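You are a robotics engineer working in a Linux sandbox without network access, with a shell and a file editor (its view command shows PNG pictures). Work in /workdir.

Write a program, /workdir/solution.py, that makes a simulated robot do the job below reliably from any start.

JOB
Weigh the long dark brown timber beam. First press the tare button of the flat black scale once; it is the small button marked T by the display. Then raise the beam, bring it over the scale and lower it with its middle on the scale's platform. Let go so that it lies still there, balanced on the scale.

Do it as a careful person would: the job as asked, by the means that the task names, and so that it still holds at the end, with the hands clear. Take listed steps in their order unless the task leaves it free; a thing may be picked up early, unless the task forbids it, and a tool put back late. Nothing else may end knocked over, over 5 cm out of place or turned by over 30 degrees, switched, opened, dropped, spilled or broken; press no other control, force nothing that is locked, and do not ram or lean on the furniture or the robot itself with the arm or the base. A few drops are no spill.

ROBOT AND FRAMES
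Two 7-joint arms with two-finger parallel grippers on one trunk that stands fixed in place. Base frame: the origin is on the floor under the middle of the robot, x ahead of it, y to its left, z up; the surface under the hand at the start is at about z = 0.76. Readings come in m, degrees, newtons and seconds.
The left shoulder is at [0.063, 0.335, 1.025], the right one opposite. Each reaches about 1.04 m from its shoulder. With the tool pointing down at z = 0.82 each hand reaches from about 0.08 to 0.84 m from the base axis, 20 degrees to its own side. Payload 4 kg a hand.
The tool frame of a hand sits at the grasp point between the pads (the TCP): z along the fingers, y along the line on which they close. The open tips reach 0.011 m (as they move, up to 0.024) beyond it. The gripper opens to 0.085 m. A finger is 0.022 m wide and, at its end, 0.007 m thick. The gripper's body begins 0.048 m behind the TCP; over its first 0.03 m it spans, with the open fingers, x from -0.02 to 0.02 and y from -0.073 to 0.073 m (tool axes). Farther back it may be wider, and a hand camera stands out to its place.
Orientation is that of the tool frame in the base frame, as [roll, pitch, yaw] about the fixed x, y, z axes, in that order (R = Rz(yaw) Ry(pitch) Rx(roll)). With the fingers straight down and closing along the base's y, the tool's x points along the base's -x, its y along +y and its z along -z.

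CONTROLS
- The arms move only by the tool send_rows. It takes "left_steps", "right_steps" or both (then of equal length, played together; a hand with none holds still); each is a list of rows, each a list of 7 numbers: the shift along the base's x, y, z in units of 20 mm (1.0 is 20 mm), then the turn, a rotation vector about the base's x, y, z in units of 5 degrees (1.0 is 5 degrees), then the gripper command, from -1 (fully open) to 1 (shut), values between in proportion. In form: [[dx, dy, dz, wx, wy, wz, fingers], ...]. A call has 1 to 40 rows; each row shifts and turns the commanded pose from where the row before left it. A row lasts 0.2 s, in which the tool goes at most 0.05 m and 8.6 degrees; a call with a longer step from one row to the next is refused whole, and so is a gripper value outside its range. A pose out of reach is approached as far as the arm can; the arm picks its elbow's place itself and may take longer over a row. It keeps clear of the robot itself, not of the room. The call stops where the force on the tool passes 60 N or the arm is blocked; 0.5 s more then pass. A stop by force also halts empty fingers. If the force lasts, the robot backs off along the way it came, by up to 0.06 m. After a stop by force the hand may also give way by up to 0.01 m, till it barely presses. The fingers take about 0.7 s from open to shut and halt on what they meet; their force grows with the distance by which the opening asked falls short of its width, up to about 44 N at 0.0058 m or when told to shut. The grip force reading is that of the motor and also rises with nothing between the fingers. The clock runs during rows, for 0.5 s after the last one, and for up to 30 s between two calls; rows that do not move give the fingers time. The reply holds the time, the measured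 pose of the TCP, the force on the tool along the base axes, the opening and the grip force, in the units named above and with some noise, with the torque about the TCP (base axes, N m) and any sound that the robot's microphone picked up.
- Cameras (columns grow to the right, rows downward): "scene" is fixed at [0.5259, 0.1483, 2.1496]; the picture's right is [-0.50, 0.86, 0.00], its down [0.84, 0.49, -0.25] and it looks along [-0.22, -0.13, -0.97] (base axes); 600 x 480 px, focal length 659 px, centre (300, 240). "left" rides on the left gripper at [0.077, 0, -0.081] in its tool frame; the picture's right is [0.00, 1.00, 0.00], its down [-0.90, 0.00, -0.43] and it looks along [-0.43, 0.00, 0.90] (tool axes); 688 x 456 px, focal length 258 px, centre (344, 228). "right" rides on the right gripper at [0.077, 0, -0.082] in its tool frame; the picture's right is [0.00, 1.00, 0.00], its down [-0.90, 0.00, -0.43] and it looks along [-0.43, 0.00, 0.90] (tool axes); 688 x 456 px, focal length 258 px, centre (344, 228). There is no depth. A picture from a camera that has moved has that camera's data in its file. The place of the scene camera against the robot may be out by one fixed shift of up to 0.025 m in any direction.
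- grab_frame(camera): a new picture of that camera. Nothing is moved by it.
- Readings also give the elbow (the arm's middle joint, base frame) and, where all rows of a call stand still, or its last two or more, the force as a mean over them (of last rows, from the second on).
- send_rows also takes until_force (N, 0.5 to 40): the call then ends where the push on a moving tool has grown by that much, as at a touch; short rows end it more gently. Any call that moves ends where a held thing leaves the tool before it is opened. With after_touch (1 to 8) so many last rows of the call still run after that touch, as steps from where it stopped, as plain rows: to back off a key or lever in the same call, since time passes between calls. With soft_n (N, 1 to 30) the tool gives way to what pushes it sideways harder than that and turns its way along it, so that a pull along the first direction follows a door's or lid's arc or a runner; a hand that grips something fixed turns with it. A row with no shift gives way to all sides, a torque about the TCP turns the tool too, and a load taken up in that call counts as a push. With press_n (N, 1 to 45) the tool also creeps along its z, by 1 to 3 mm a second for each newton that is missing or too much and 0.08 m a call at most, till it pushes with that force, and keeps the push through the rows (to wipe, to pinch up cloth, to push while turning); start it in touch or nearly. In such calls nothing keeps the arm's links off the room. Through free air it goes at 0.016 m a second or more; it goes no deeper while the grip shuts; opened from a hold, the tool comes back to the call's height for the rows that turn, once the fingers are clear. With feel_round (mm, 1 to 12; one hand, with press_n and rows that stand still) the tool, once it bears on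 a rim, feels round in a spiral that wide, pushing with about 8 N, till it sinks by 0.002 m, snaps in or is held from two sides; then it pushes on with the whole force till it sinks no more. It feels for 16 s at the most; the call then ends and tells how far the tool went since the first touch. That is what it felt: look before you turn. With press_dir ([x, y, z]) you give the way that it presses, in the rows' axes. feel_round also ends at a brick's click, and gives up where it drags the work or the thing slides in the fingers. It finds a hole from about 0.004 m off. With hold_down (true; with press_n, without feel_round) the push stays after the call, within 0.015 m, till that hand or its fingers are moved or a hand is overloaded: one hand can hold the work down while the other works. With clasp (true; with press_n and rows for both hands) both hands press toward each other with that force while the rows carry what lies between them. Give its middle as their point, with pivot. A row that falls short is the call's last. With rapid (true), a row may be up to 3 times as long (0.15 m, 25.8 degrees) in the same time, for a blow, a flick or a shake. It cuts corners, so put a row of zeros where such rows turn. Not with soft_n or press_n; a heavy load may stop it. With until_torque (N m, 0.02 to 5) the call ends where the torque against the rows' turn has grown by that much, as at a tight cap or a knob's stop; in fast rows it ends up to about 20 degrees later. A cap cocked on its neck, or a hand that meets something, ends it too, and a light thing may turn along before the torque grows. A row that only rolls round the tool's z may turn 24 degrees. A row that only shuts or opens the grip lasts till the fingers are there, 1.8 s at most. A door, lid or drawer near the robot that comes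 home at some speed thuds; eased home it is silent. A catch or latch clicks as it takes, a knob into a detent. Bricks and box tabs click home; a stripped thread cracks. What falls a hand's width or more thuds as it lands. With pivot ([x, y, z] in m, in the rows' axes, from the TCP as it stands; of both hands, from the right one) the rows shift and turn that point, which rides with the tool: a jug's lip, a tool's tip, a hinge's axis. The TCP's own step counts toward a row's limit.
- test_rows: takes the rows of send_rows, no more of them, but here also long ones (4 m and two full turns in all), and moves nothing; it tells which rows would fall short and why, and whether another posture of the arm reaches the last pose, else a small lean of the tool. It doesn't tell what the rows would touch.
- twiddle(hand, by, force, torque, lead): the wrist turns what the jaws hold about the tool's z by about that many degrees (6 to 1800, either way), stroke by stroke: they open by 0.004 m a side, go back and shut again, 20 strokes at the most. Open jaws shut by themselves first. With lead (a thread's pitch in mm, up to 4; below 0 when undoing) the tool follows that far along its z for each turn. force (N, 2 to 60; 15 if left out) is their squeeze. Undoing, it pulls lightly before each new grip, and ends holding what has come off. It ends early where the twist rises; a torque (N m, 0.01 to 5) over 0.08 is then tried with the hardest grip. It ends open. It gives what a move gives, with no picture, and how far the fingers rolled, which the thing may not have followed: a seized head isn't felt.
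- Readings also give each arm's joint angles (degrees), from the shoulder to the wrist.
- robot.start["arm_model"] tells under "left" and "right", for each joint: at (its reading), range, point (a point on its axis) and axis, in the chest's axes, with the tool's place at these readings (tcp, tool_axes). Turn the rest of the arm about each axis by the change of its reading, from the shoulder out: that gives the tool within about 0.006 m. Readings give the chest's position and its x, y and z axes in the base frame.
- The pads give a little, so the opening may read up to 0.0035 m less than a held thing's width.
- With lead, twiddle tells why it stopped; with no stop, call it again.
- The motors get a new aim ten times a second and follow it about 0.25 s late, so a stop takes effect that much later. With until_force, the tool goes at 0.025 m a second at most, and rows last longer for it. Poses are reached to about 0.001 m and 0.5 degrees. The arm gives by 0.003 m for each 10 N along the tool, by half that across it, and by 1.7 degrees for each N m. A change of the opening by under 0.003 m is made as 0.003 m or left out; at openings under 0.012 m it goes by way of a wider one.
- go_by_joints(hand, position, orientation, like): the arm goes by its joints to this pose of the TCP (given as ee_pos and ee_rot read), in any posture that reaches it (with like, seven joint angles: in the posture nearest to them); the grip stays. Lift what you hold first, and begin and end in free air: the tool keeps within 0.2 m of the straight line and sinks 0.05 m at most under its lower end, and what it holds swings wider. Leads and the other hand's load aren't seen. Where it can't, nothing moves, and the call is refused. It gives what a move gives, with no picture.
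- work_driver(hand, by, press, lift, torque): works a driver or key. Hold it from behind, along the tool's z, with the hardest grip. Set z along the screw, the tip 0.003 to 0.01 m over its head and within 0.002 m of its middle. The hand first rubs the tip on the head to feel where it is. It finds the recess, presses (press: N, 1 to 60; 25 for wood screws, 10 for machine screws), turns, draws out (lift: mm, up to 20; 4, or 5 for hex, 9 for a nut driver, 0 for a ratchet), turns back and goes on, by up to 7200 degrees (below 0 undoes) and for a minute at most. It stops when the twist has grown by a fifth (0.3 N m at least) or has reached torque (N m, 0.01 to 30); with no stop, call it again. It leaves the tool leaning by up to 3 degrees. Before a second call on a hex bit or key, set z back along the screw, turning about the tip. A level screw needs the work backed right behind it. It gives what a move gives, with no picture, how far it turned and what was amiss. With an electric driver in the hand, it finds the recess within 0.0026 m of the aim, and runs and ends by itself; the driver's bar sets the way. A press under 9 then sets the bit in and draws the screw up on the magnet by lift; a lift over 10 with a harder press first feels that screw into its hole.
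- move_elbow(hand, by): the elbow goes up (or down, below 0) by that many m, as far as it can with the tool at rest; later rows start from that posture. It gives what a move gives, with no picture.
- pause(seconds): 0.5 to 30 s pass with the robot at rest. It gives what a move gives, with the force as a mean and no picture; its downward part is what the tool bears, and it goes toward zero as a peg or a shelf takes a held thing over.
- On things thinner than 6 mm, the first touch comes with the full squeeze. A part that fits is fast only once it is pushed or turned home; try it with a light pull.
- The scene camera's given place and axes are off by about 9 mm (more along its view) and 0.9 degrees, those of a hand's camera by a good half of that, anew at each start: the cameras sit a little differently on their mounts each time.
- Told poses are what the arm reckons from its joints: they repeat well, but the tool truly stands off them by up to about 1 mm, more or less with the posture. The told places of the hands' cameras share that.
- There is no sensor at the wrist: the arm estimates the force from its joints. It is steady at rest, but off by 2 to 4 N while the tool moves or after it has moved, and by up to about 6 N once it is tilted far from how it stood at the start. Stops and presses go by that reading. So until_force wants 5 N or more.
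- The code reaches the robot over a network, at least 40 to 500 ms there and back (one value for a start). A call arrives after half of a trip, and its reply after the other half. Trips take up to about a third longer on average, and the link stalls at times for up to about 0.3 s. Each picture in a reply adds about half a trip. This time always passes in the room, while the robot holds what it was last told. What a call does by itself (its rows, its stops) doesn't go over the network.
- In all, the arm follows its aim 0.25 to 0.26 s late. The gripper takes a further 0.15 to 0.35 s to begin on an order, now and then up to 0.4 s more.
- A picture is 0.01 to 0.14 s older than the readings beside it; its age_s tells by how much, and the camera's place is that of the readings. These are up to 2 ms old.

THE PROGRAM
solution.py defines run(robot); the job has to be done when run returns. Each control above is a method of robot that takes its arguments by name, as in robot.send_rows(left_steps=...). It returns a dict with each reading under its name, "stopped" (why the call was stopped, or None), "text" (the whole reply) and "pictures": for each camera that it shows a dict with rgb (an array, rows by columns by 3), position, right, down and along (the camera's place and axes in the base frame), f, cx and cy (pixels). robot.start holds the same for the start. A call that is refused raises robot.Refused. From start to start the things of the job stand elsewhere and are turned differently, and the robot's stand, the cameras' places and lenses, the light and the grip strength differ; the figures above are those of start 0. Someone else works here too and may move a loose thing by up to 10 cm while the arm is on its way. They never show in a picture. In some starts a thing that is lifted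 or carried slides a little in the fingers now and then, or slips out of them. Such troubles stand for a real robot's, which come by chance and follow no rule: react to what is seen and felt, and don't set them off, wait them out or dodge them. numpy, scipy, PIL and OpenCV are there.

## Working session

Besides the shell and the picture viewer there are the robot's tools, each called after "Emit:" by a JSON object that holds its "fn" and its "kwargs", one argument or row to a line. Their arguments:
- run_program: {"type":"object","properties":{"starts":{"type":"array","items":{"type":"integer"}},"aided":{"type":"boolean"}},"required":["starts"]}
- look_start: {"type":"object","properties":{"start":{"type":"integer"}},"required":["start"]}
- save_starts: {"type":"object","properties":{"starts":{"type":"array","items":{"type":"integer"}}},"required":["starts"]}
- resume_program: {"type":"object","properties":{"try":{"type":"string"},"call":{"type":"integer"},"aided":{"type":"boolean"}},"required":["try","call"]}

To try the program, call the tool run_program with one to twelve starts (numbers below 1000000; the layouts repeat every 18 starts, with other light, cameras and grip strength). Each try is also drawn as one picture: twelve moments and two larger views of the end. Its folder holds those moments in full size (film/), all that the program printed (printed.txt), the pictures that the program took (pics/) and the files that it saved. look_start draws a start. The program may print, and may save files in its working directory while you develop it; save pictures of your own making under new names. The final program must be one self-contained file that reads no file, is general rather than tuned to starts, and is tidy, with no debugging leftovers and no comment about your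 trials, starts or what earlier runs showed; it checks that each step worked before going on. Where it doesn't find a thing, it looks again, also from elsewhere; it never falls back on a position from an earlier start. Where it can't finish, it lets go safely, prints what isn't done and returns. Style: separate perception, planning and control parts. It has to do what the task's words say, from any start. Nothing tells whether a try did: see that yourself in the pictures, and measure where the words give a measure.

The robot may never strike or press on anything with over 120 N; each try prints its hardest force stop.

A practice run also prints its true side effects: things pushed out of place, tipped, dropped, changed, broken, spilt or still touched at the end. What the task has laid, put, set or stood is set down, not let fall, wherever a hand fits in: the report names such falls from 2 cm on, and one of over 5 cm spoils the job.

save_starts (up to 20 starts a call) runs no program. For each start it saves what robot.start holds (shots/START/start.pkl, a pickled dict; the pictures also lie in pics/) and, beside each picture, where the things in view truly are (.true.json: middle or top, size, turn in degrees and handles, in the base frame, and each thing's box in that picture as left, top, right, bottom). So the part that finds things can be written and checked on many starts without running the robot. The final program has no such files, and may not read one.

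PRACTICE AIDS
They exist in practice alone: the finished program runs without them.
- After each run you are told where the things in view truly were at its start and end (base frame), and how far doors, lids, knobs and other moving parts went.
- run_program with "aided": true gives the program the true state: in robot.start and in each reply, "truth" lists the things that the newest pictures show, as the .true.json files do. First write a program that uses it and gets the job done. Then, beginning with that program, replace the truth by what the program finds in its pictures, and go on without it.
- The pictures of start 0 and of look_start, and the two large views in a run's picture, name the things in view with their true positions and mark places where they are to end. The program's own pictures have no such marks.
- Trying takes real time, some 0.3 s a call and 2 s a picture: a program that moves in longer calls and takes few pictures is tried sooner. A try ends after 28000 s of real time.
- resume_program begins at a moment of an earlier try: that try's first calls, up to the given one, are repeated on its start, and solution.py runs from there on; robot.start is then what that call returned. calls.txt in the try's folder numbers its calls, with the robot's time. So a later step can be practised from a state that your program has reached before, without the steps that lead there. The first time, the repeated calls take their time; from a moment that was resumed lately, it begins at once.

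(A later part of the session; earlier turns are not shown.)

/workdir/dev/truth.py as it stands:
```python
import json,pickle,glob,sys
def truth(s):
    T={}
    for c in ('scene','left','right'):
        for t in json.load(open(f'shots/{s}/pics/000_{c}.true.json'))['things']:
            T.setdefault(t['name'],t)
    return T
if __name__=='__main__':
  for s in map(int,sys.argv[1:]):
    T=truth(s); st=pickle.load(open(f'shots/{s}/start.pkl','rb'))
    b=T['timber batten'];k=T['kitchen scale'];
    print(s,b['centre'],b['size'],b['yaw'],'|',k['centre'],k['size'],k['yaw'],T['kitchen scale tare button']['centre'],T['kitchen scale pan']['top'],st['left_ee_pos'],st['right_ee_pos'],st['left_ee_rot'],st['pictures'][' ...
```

View /workdir/dev/m_left_a.png

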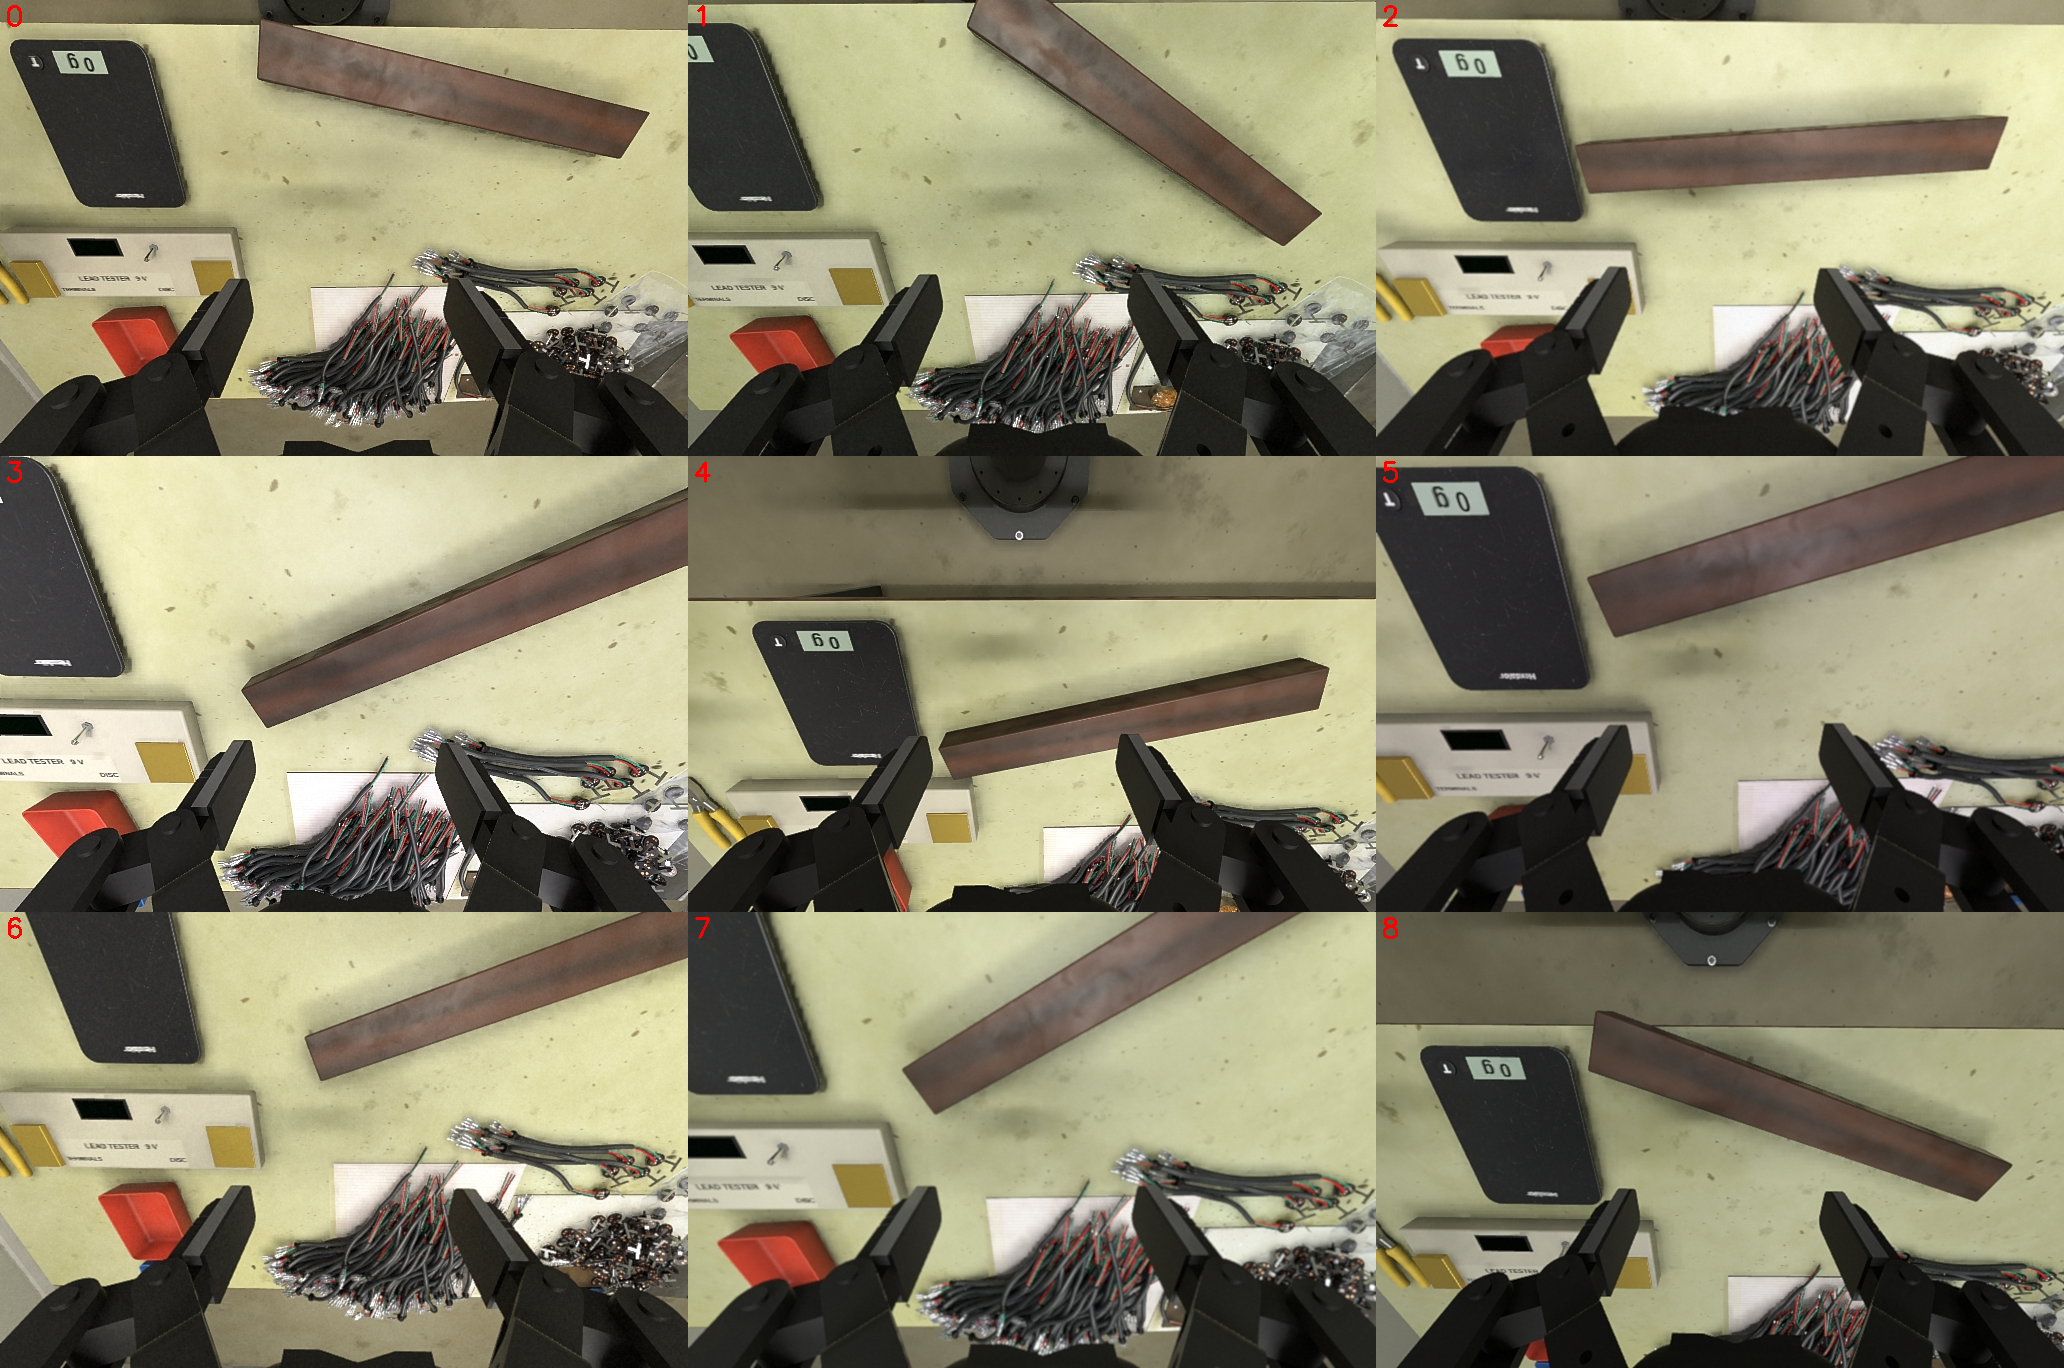

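View /workdir/dev/m_right_a.png

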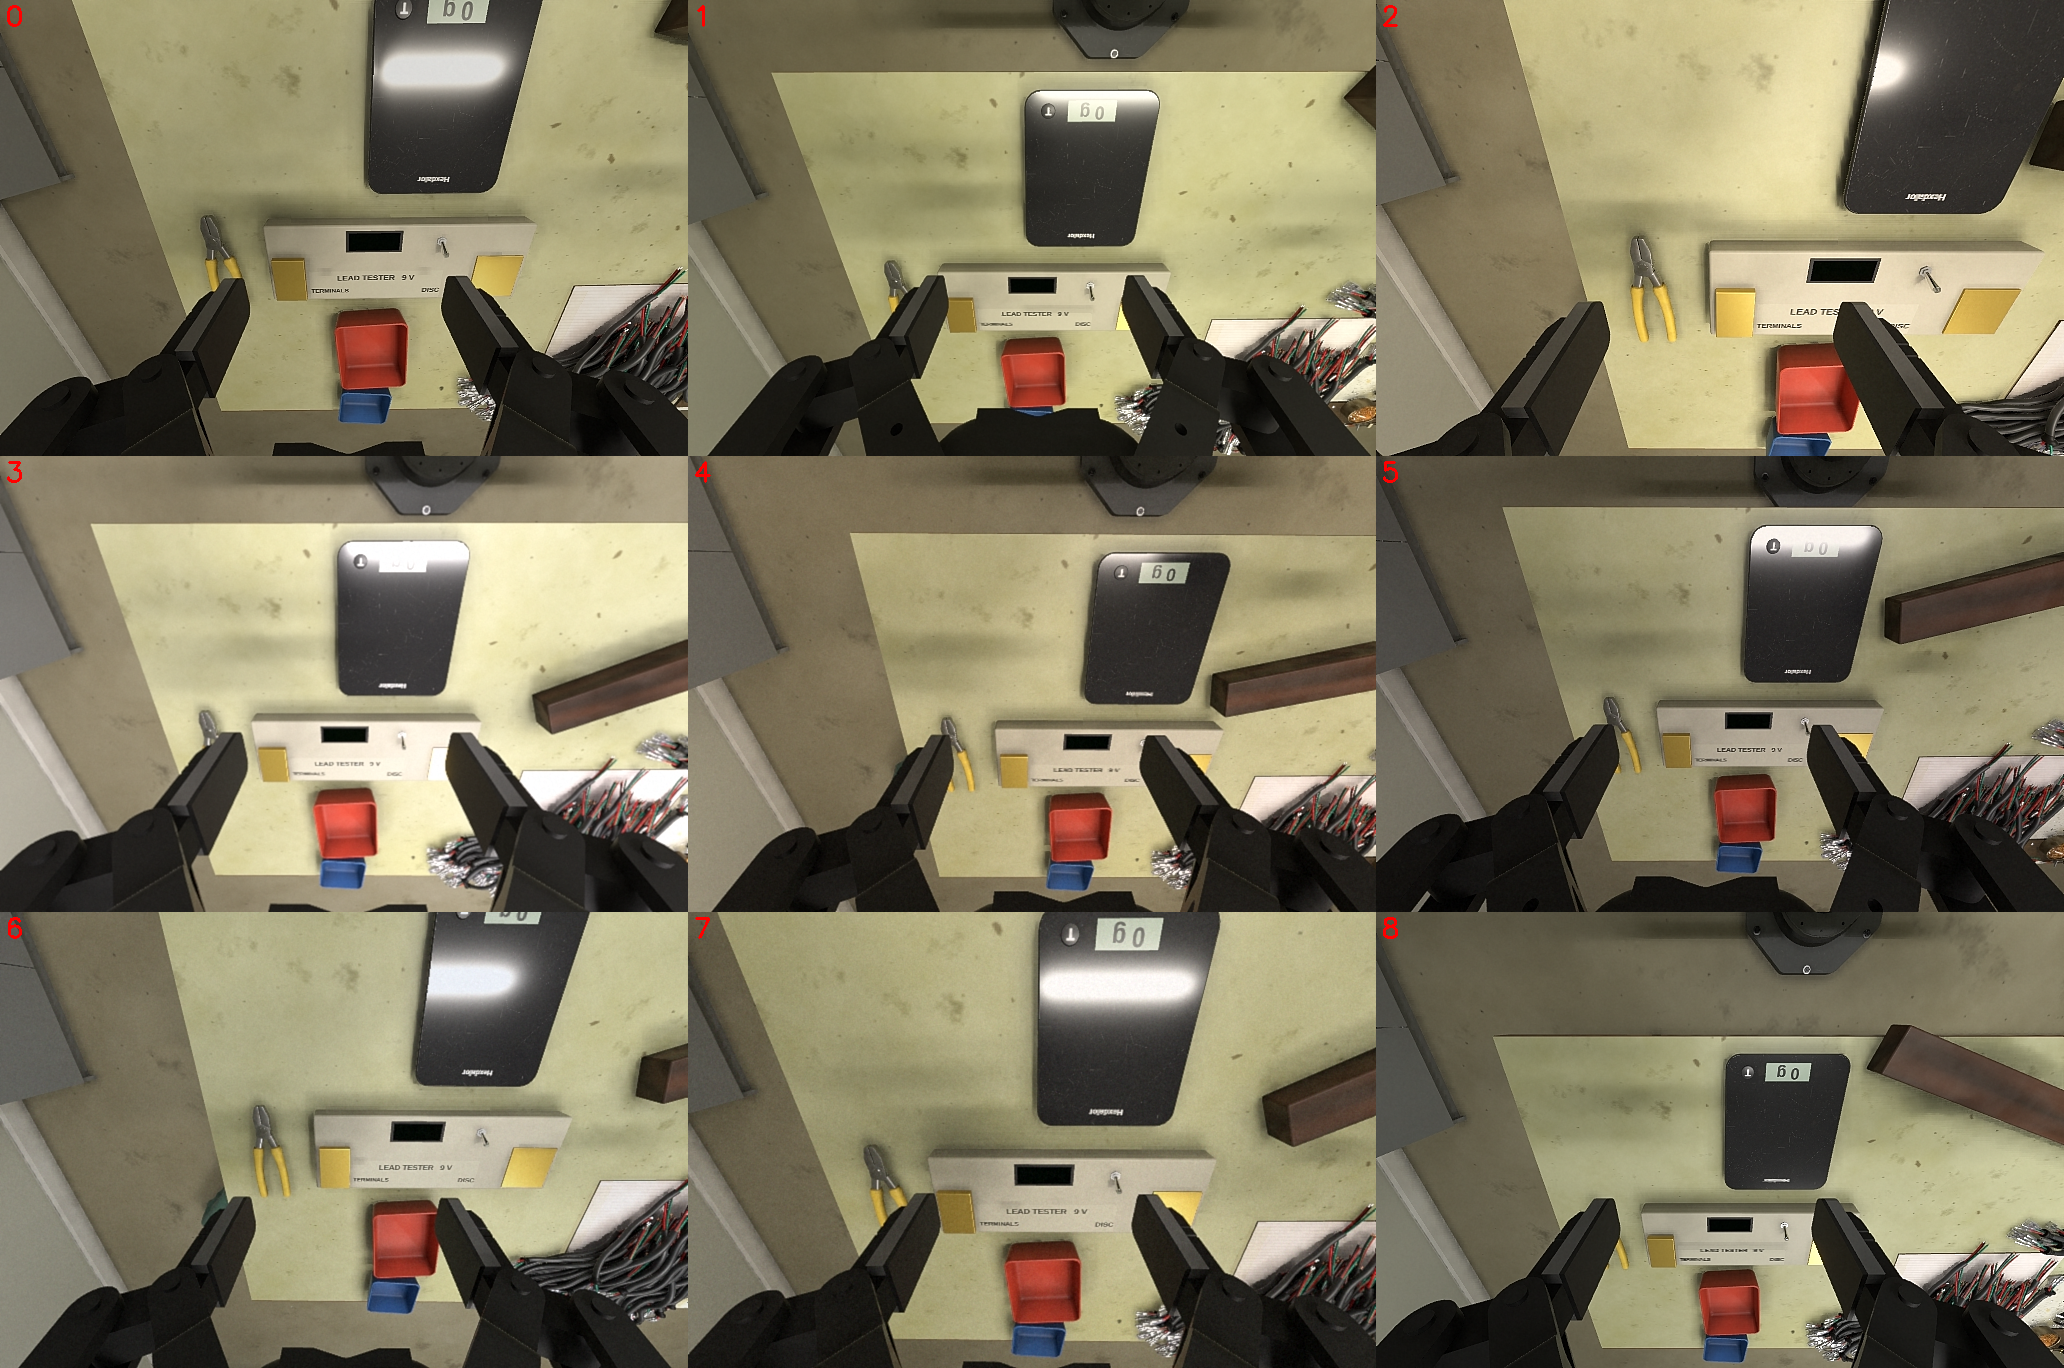

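Emit:
{"fn": "save_starts", "kwargs": {
  "starts": [18,19,20,21,22,23,24,25,26,27,28,29,30,31,32,33,34,35,1000,77777]
}}

```text
shots/18: start.pkl, pics/000_scene.true.json, pics/000_right.true.json, pics/000_left.true.json
shots/19: start.pkl, pics/000_scene.true.json, pics/000_right.true.json, pics/000_left.true.json
shots/20: start.pkl, pics/000_scene.true.json, pics/000_right.true.json, pics/000_left.true.json
shots/21: start.pkl, pics/000_scene.true.json, pics/000_right.true.json, pics/000_left.true.json
shots/22: start.pkl, pics/000_scene.true.json, pics/000_right.true.json, pics/000_left.true.json
shots/23: start.pkl, pics/000_scene.true.json, pics/000_right.true.json, pics/000_left.true.json
shots/24: start.pkl, pics/000_scene.true.json, pics/000_right.true.json, pics/000_left.true.json
shots/25: start.pkl, pics/000_scene.true.json, pics/000_right.true.json, pics/000_left.true.json
shots/26: start.pkl, pics/000_scene.true.json, pics/000_right.true.json, pics/000_left.true.json
shots/27: start.pkl, pics/000_scene.true.json, pics/000_right.true.json, pics/000_left.true.json
shots/28: start.pkl, pics/000_scene.true.json, pics/000_right.true.json, pics/000_left.true.json
shots/29: start.pkl, pics/000_scene.true.json, pics/000_right.true.json, pics/000_left.true.json
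shots/30: start.pkl, pics/000_scene.true.json, pics/000_right.true.json, pics/000_left.true.json
shots/31: start.pkl, pics/000_scene.true.json, pics/000_right.true.json, pics/000_left.true.json
shots/32: start.pkl, pics/000_scene.true.json, pics/000_right.true.json, pics/000_left.true.json
shots/33: start.pkl, pics/000_scene.true.json, pics/000_right.true.json, pics/000_left.true.json
shots/34: start.pkl, pics/000_scene.true.json, pics/000_right.true.json, pics/000_left.true.json
shots/35: start.pkl, pics/000_scene.true.json, pics/000_right.true.json, pics/000_left.true.json
shots/1000: start.pkl, pics/000_scene.true.json, pics/000_right.true.json, pics/000_left.true.json
shots/77777: start.pkl, pics/000_scene.true.json, pics/000_right.true.json, pics/000_left.true.json
```

```bash
cd /workdir && python3 dev/truth.py 18 19 20 21 27 1000 77777 | cut -c1-230; cat > dev/mounts.py <<'E'
import pickle,numpy as np,sys
from scipy.spatial.transform import Rotation as Ro
np.set_printoptions(precision=3,suppress=True,linewidth=200)
for s in list(range(0,22)):
    st=pickle.load(open(f'shots/{s}/start.pkl','rb'))
    out=[s]
    for h in('left','right'):
        R=Ro.from_euler('xyz',st[h+'_ee_rot'],degrees=True).as_matrix();p=np.array(st[h+'_ee_pos'])
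        c=st['pictures'][h]
        out+= [R.T@(c['position']-p),R.T@c['along'],c['f'],c['rgb'].shape[:2]]
    print(*out,st['pictures']['scene']['f'],st['pictures']['scene']['position'])
E
python3 dev/mounts.py
```

```text
18 [0.369, 0.209, 0.78] [0.507, 0.062, 0.04] -101.0 | [0.42, -0.27, 0.769] [0.17, 0.22, 0.018] -90.0 [0.334, -0.325, 0.779] [0.438, -0.27, 0.778] [0.3762, -0.0093, 1.0833] [0.4939, -0.42, 1.0579] [-180.0, 0.0, -180.0] 258.4 [-0.00
19 [0.473, 0.337, 0.78] [0.507, 0.062, 0.04] 59.0 | [0.47, -0.22, 0.769] [0.17, 0.22, 0.018] -90.0 [0.384, -0.275, 0.779] [0.488, -0.22, 0.778] [0.4434, 0.1229, 1.0802] [0.4181, -0.1913, 1.0785] [-180.0, 0.0, -179.9] 258.4 [-0.000
20 [0.431, 0.191, 0.78] [0.507, 0.062, 0.04] -86.0 | [0.42, -0.17, 0.769] [0.17, 0.22, 0.018] -90.0 [0.334, -0.225, 0.779] [0.438, -0.17, 0.778] [0.4533, 0.0784, 1.0794] [0.4777, -0.3412, 1.0137] [-180.0, 0.1, -179.9] 258.4 [-0.0,
21 [0.506, 0.258, 0.78] [0.507, 0.062, 0.04] 115.0 | [0.47, -0.22, 0.769] [0.17, 0.22, 0.018] -90.0 [0.384, -0.275, 0.779] [0.488, -0.22, 0.778] [0.5344, 0.0974, 1.0203] [0.4511, -0.3025, 1.0858] [180.0, 0.0, 180.0] 258.4 [0.0001,
27 [0.505, 0.31, 0.78] [0.507, 0.062, 0.04] -83.0 | [0.47, -0.27, 0.769] [0.17, 0.22, 0.018] -90.0 [0.384, -0.325, 0.779] [0.488, -0.27, 0.778] [0.4478, 0.1042, 1.0793] [0.4688, -0.2752, 1.0599] [-180.0, 0.0, -179.9] 258.4 [0.0, -
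1000 [0.46, 0.298, 0.78] [0.507, 0.062, 0.04] 96.0 | [0.52, -0.17, 0.769] [0.17, 0.22, 0.018] -90.0 [0.434, -0.225, 0.779] [0.538, -0.17, 0.778] [0.4446, 0.1168, 1.0571] [0.4752, -0.2637, 1.0304] [180.0, 0.1, -179.9] 258.4 [0.0003
77777 [0.399, 0.183, 0.78] [0.507, 0.062, 0.04] -85.0 | [0.42, -0.22, 0.769] [0.17, 0.22, 0.018] -90.0 [0.334, -0.275, 0.779] [0.438, -0.22, 0.778] [0.4527, 0.08, 1.0721] [0.5429, -0.5046, 0.9962] [180.0, 0.0, -180.0] 258.4 [-0.0,
0 [ 0.076  0.    -0.082] [-0.43  -0.001  0.903] 258.4 (456, 688) [ 0.077  0.    -0.081] [-0.43  -0.001  0.903] 258.4 (456, 688) 659.4 [0.526 0.148 2.15 ]
1 [ 0.076 -0.    -0.081] [-0.43   0.     0.903] 258.4 (456, 688) [ 0.077 -0.    -0.081] [-0.431  0.     0.903] 258.4 (456, 688) 484.4 [0.326 0.029 1.833]
2 [ 0.077 -0.    -0.082] [-0.429 -0.     0.903] 258.4 (456, 688) [ 0.077 -0.    -0.082] [-0.43  -0.     0.903] 258.4 (456, 688) 659.4 [0.023 0.015 1.767]
3 [ 0.077  0.001 -0.082] [-0.429  0.     0.903] 258.4 (456, 688) [ 0.077 -0.    -0.082] [-0.429  0.001  0.903] 258.4 (456, 688) 511.0 [ 0.199 -0.009  1.781]
4 [ 0.077 -0.    -0.082] [-0.431 -0.001  0.902] 258.4 (456, 688) [ 0.077 -0.    -0.081] [-0.431 -0.     0.903] 258.4 (456, 688) 530.8 [ 0.56  -0.008  1.745]
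5 [ 0.077  0.001 -0.082] [-0.43   0.     0.903] 258.4 (456, 688) [ 0.077 -0.    -0.082] [-0.429 -0.     0.903] 258.4 (456, 688) 506.2 [ 0.173 -0.088  1.747]
6 [ 0.076 -0.001 -0.082] [-0.432 -0.     0.902] 258.4 (456, 688) [ 0.077 -0.    -0.081] [-0.432 -0.001  0.902] 258.4 (456, 688) 557.2 [ 0.172 -0.067  1.845]
7 [ 0.077 -0.    -0.082] [-0.43  -0.001  0.903] 258.4 (456, 688) [ 0.077  0.    -0.081] [-0.43  -0.001  0.903] 258.4 (456, 688) 507.1 [ 0.187 -0.181  1.725]
8 [ 0.076  0.    -0.082] [-0.432  0.001  0.902] 258.4 (456, 688) [ 0.077  0.    -0.082] [-0.431  0.     0.902] 258.4 (456, 688) 594.2 [ 0.111 -0.039  1.717]
9 [ 0.078 -0.    -0.082] [-0.43   0.001  0.903] 258.4 (456, 688) [ 0.077 -0.    -0.081] [-0.43   0.001  0.903] 258.4 (456, 688) 586.2 [0.265 0.23  2.214]
10 [ 0.077  0.001 -0.082] [-0.43   0.     0.903] 258.4 (456, 688) [ 0.077  0.    -0.081] [-0.431 -0.     0.902] 258.4 (456, 688) 571.4 [0.638 0.172 1.792]
11 [ 0.078  0.    -0.082] [-0.43   0.002  0.903] 258.4 (456, 688) [ 0.077  0.    -0.081] [-0.43   0.002  0.903] 258.4 (456, 688) 426.0 [0.408 0.309 1.85 ]
12 [ 0.076 -0.    -0.082] [-0.432 -0.001  0.902] 258.4 (456, 688) [ 0.077  0.    -0.081] [-0.433 -0.001  0.901] 258.4 (456, 688) 573.9 [0.253 0.195 2.194]
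13 [ 0.077 -0.001 -0.082] [-0.431 -0.001  0.902] 258.4 (456, 688) [ 0.077  0.    -0.082] [-0.431 -0.001  0.903] 258.4 (456, 688) 511.5 [0.671 0.235 1.781]
14 [ 0.076  0.    -0.082] [-0.43  -0.001  0.903] 258.4 (456, 688) [ 0.077 -0.    -0.081] [-0.43  -0.001  0.903] 258.4 (456, 688) 481.2 [0.471 0.203 1.89 ]
15 [ 0.077  0.    -0.082] [-0.43   0.001  0.903] 258.4 (456, 688) [ 0.077 -0.    -0.081] [-0.43   0.001  0.903] 258.4 (456, 688) 413.8 [0.481 0.224 1.852]
16 [ 0.077  0.001 -0.081] [-0.432  0.002  0.902] 258.4 (456, 688) [ 0.077 -0.    -0.081] [-0.43   0.003  0.903] 258.4 (456, 688) 626.6 [0.34  0.105 1.867]
17 [ 0.077  0.001 -0.081] [-0.431  0.     0.902] 258.4 (456, 688) [ 0.077 -0.    -0.081] [-0.431  0.001  0.902] 258.4 (456, 688) 581.8 [0.494 0.134 1.753]
18 [ 0.077  0.    -0.082] [-0.431  0.001  0.902] 258.4 (456, 688) [ 0.077 -0.    -0.082] [-0.43   0.001  0.903] 258.4 (456, 688) 484.6 [0.594 0.005 1.798]
19 [ 0.076  0.001 -0.082] [-0.427  0.001  0.904] 258.4 (456, 688) [ 0.077  0.    -0.081] [-0.428  0.001  0.904] 258.4 (456, 688) 443.5 [0.424 0.21  1.838]
20 [ 0.077  0.001 -0.082] [-0.43  -0.003  0.903] 258.4 (456, 688) [ 0.077  0.    -0.081] [-0.432 -0.002  0.902] 258.4 (456, 688) 585.4 [0.052 0.181 1.742]
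21 [ 0.077 -0.    -0.081] [-0.431 -0.001  0.902] 258.4 (456, 688) [ 0.077  0.    -0.081] [-0.431 -0.002  0.902] 258.4 (456, 688) 473.6 [0.527 0.244 1.782]
```

```bash
cd /workdir && cat > solution.py <<'E'
import numpy as np, pickle
from scipy.spatial.transform import Rotation as Ro
np.set_printoptions(precision=4,suppress=True,linewidth=200)
DOWN=np.diag([-1.,1,-1])
def Rz(a): return Ro.from_euler('z',a,degrees=True).as_matrix()
def Rx(a): return Ro.from_euler('x',a,degrees=True).as_matrix()
class B:
    def __init__(s,robot):
        s.r=robot; s.last=robot.start; s.grip={'left':-1,'right':-1}; s.T={}; s.log=[]; s.up(robot.start,'start')
    def up(s,rep,tag):
        if 'left_ee_pos' in rep: s.last=rep
        tr=rep.get('truth')
        if tr:
            for t in (tr['things'] if isinstance(tr,dict) else tr): s.T[t['name']]=t
        s.log.append((tag,rep))
        return rep
    def pose(s,h): return np.array(s.last[h+'_ee_pos']),Ro.from_euler('xyz',s.last[h+'_ee_rot'],degrees=True).as_matrix()
    def rows(s,h,p,R,v=0.03,w=7):
        p0,R0=s.pose(h); d=np.array(p)-p0; rv=Ro.from_matrix(R@R0.T).as_rotvec(degrees=True)
        n=max(1,int(np.ceil(max(np.linalg.norm(d)/v,np.linalg.norm(rv)/w))))
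        return [[*map(float,d/n/0.02),*map(float,rv/n/5),s.grip[h]]]*n
    def show(s,tag,h):
        l=s.last; print(tag,'t',l['time_s'],'stop',l['stopped'],l[h+'_ee_pos'],l[h+'_ee_rot'],'F',l[h+'_wrist_force'],'T',l[h+'_torque'],'gap',l[h+'_finger_gap'],l[h+'_finger_force'],l[h+'_joint angles'],list(l.get('pictures',{})))
    def move(s,tag,h,p,R,v=0.03,**k):
        rep=s.up(s.r.send_rows(**{h+'_steps':s.rows(h,p,R,v)},**k),tag); s.show(tag,h); print('    err',s.pose(h)[0]-p); return rep
    def fingers(s,h,g,n=1):
        s.grip[h]=g; s.up(s.r.send_rows(**{h+'_steps':[[0,0,0,0,0,0,g]]*n}),'grip'); s.show('grip',h)
    def look(s,c,tag):
        return s.up(s.r.grab_frame(camera=c),tag)
def run(robot):
    b=B(robot)
    print(type(robot.start['truth']), str(robot.start['truth'])[:300])
    btn=np.array(b.T['kitchen scale tare button']['handles'][0])
    b.move('view','right',btn+[0.06,0.05,0.25],DOWN)
    print(b.last['text']); print(b.last.keys())
    r=b.look('right','r1'); print(r['text']); print(r.keys())
    b.move('view2','right',btn+[0,0,0.10],DOWN); b.look('right','r2')
    b.fingers('right',1); b.look('right','r3')
    btn=np.array(b.T['kitchen scale tare button']['handles'][0])
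    b.move('near','right',btn+[0,0,0.04],DOWN); b.look('right','r4')
    b.up(robot.pause(seconds=0.5),'pause'); b.show('pause','right')
    for i in range(24):
        p,R=b.pose('right')
        b.up(robot.send_rows(right_steps=[[0,0,-0.05,0,0,0,1],[0,0,0,0,0,0,1],[0,0,0,0,0,0,1]]),'step'); b.show('step','right')
        print('   ',[l for l in b.last['text'].split('\n') if not l.startswith(('left','right','chest','time'))])
        if b.last['right_wrist_force'][2]>9 or b.last['right_wrist_force'][2]<-9: break
    b.look('right','r5'); print(b.T['kitchen scale tare button'])
    b.move('up','right',btn+[0,0,0.10],DOWN); print(b.last['text']); b.look('right','r6')
    b.fingers('right',-1)
    pan=np.array(b.T['kitchen scale pan']['top'])
    b.move('park','right',pan+[-0.05,-0.25,0.25],DOWN); b.look('right','r7')
    beam=b.T['timber batten']; c=np.array(beam['centre']); a=(beam['yaw'])%180-90
    b.move('lview','left',c+[0,0,0.30],DOWN); b.look('left','l1'); b.look('scene','s1')
    beam=b.T['timber batten']; c=np.array(beam['centre']); a=(beam['yaw'])%180-90
    G=Rx(-18)@Rz(90)@DOWN
    R=Rz(a)@G
    b.move('lview2','left',c+[0,0,0.25],R); b.look('left','l2')
    b.move('lview3','left',c+[0,0,0.07],R); b.look('left','l3')
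    beam=b.T['timber batten']; c=np.array(beam['centre']); a=(beam['yaw'])%180-90; R=Rz(a)@G
    b.move('lview3','left',c+[0,0,0.07],R)
    b.move('down','left',c+[0,0,0.004],R,v=0.015); b.look('left','l4')
    b.fingers('left',1); b.up(robot.pause(seconds=0.5),'pause'); b.show('pause','left');b.look('left','l5')
    b.move('lift','left',c+[0,0,0.045],R,v=0.01); b.up(robot.pause(seconds=0.5),'pause'); b.show('pause','left'); b.look('left','l6'); print(b.T['timber batten'])
    pan=np.array(b.T['kitchen scale pan']['top'])
    b.move('align','left',[pan[0],c[1],c[2]+0.045],G,v=0.02)
    print(robot.test_rows(left_steps=b.rows('left',[pan[0],pan[1],c[2]+0.045],G,0.02))['text'])
    b.move('carry','left',[pan[0],pan[1],c[2]+0.045],G,v=0.02); b.up(robot.pause(seconds=0.5),'pause'); b.show('pause','left')
    b.look('left','l7'); b.look('right','r8'); b.look('scene','s2'); print(b.T['timber batten'])
    b.move('lower','left',[pan[0],pan[1],pan[2]+0.015],G,v=0.003,until_force=12); print(b.last['text']); b.up(robot.pause(seconds=0.5),'pause'); b.show('pause','left')
    b.fingers('left',-1); b.look('left','l8')
    b.move('up','left',b.pose('left')[0]+[0,0.04,0.15],G); b.look('left','l9'); b.look('right','r9'); b.look('scene','s3'); print(b.T['timber batten'])
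    pickle.dump(b.log,open('log.pkl','wb'))
E
```

```text
(no output)
```

Emit:
{"fn": "run_program", "kwargs": {
  "starts": [9],
  "aided": true
}}

```text
start 9: the program ran to its end; ended at 70 s after 68 calls; force stops 0; side effects: none; picture: runs/003_start9/film.png
truly, at the start (base frame, m): kitchen scale tare button middle [0.384, -0.325, 0.779], slid to -0.0 (shut 0.0, open 0.002); timber batten middle [0.505, 0.31, 0.78], turned -83.0 degrees; kitchen scale pan top [0.488, -0.27, 0.778], turned -90.0 degrees; kitchen scale middle [0.47, -0.27, 0.769], turned -90.0 degrees; green wire middle [0.727, 0.152, 0.77], turned to -0.0 degrees (shut -75.0, open 75.0); tester switch middle [0.652, -0.25, 0.806], turned to -24.0 degrees (shut -24.0, open 24.0); green wire middle [0.802, 0.174, 0.802], turned to 0.0 degrees (shut -75.0, open 75.0); black wire middle [0.836, 0.179, 0.815], turned to 0.0 degrees (shut -75.0, open 75.0); lead tester middle [0.685, -0.31, 0.779], turned 90.0 degrees; red wire middle [0.837, 0.187, 0.812], turned to 0.0 degrees (shut -75.0, open 75.0); soldered lead middle [0.707, 0.359, 0.772], turned 90.0 degrees; soldered lead middle [0.729, 0.349, 0.771], turned 90.0 degrees; soldered lead middle [0.747, 0.355, 0.777], turned 91.0 degrees; stiff wiring lead middle [0.862, 0.129, 0.805], turned 89.0 degrees; soldered lead middle [0.731, 0.4, 0.771], turned 90.0 degrees; pliable wiring lead middle [0.873, 0.071, 0.798], turned 168.0 degrees
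truly, at the end (base frame, m): kitchen scale tare button middle [0.384, -0.325, 0.779], slid to -0.0 (shut 0.0, open 0.002); timber batten middle [0.489, -0.27, 0.798], turned -90.0 degrees; kitchen scale pan top [0.488, -0.27, 0.778], turned -90.0 degrees; kitchen scale middle [0.47, -0.27, 0.769], turned -90.0 degrees; tester switch middle [0.652, -0.25, 0.806], turned to -24.0 degrees (shut -24.0, open 24.0); lead tester middle [0.685, -0.31, 0.779], turned 90.0 degrees; pliers middle [0.699, -0.572, 0.768], turned -178.0 degrees; red reject tray middle [0.87, -0.34, 0.782], turned 94.0 degrees
truly, parts that move: kitchen scale tare button slides from 0 (shut) to 2 (open) mm: -0 at the start, -0 to 2 on the way, -0 at the end; green wire turns from -75 (shut) to 75 (open) degrees: -0 at the start, -0 to -0 on the way, -0 at the end; tester switch turns from -24 (shut) to 24 (open) degrees: -24 at the start, -24 to -24 on the way, -24 at the end; green wire turns from -75 (shut) to 75 (open) degrees: 0 at the start, 0 to 0 on the way, 0 at the end; black wire turns from -75 (shut) to 75 (open) degrees: 0 at the start, 0 to 0 on the way, 0 at the end; red wire turns from -75 (shut) to 75 (open) degrees: 0 at the start, 0 to 0 on the way, -0 at the end; black wire turns from -75 (shut) to 75 (open) degrees: -0 at the start, -0 to -0 on the way, -0 at the end; red wire turns from -75 (shut) to 75 (open) degrees: 0 at the start, 0 to 0 on the way, 0 at the end
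488, -0.2686, 0.8247] [-180.0, -18.2, -90.5] F [-2.4, 0.4, -4.9] T [0.16, -0.2, 0.16] gap 0.0621 27.9 [48.4, 60.7, -2.7, 50.3, -11.4, 55.7, 46.4] []
    err [ 0.      0.0014 -0.0003]
pause t 62.9 stop None [0.4878, -0.2685, 0.8247] [-180.0, -18.1, -90.5] F [-2.3, 0.5, -5.2] T [0.15, -0.18, 0.14] gap 0.0621 27.9 [48.4, 60.7, -2.7, 50.3, -11.4, 55.7, 46.3] []
{'name': 'timber batten', 'centre': [0.489, -0.268, 0.817], 'size': [0.507, 0.062, 0.04], 'yaw': -90.0, 'tilt': 0, 'foot_top_z': [0.795, 0.839]}
lower t 66.0 stop stopped in row 11 (left hand): the force on the tool changed by as much as was asked; the commanded pose now lies on the row's line, as far along as the tool got [0.4881, -0.2694, 0.8051] [180.0, -18.0, -90.0] F [0.6, 1.0, -3.5] T [-0.33, 0.06, 0.03] gap 0.0621 27.4 [48.5, 62.1, -2.8, 50.8, -11.3, 53.7, 46.1] []
    err [0.0001 0.0006 0.0121]
time_s: 66.0
left_ee_pos: [0.4881, -0.2694, 0.8051]
left_ee_rot: [180.0, -18.0, -90.0]
left_wrist_force: [0.6, 1.0, -3.5]
left_torque: [-0.33, 0.06, 0.03]
left_finger_gap: 0.0621
left_finger_force: 27.4
left_joint angles: [48.5, 62.1, -2.8, 50.8, -11.3, 53.7, 46.1]
left_elbow: [0.3101, 0.055, 1.2219]
right_ee_pos: [0.438, -0.52, 1.0283]
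right_ee_rot: [179.9, 0.0, -179.9]
right_wrist_force: [0.7, 0.4, 0.8]
right_torque: [-0.08, 0.25, -0.01]
right_finger_gap: 0.0852
right_finger_force: 0.0
right_joint angles: [-72.3, 45.5, -90.4, 88.2, 45.4, 91.6, 163.4]
right_elbow: [0.138, -0.6149, 1.3251]
left joints allow a turn about the tool's z of: [150.0, -240.0]
chest position: [0.0001, 0.0001, 1.0249]
chest axes: [[1.0, 0.0, -0.0001], [0.0, 1.0, 0.0], [0.0001, 0.0, 1.0]]
stopped in row 11 (left hand): the force on the tool changed by as much as was asked; the commanded pose now lies on the row's line, as far along as the tool got
pause t 67.1 stop None [0.4881, -0.2695, 0.8052] [180.0, -17.9, -90.0] F [0.9, 2.2, -5.1] T [-0.35, 0.06, 0.08] gap 0.0621 27.9 [48.6, 62.2, -2.8, 50.7, -11.3, 53.9, 46.0] []
grip t 68.2 stop None [0.4883, -0.2695, 0.8055] [180.0, -18.0, -90.0] F [-0.7, 0.7, 0.4] T [0.1, -0.16, 0.13] gap 0.0852 0.0 [48.5, 62.2, -2.8, 50.6, -11.3, 53.9, 46.1] []
up t 70.1 stop None [0.4885, -0.2297, 0.9547] [-180.0, -17.9, -90.0] F [-0.3, -1.2, 1.4] T [0.35, -0.1, -0.15] gap 0.0852 0.0 [45.8, 49.9, -3.5, 48.9, -9.9, 68.2, 44.8] []
    err [ 0.0002 -0.0002 -0.0008]
{'name': 'timber batten', 'centre': [0.489, -0.27, 0.798], 'size': [0.507, 0.062, 0.04], 'yaw': -90.0, 'tilt': 0, 'foot_top_z': [0.778, 0.818]}
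```

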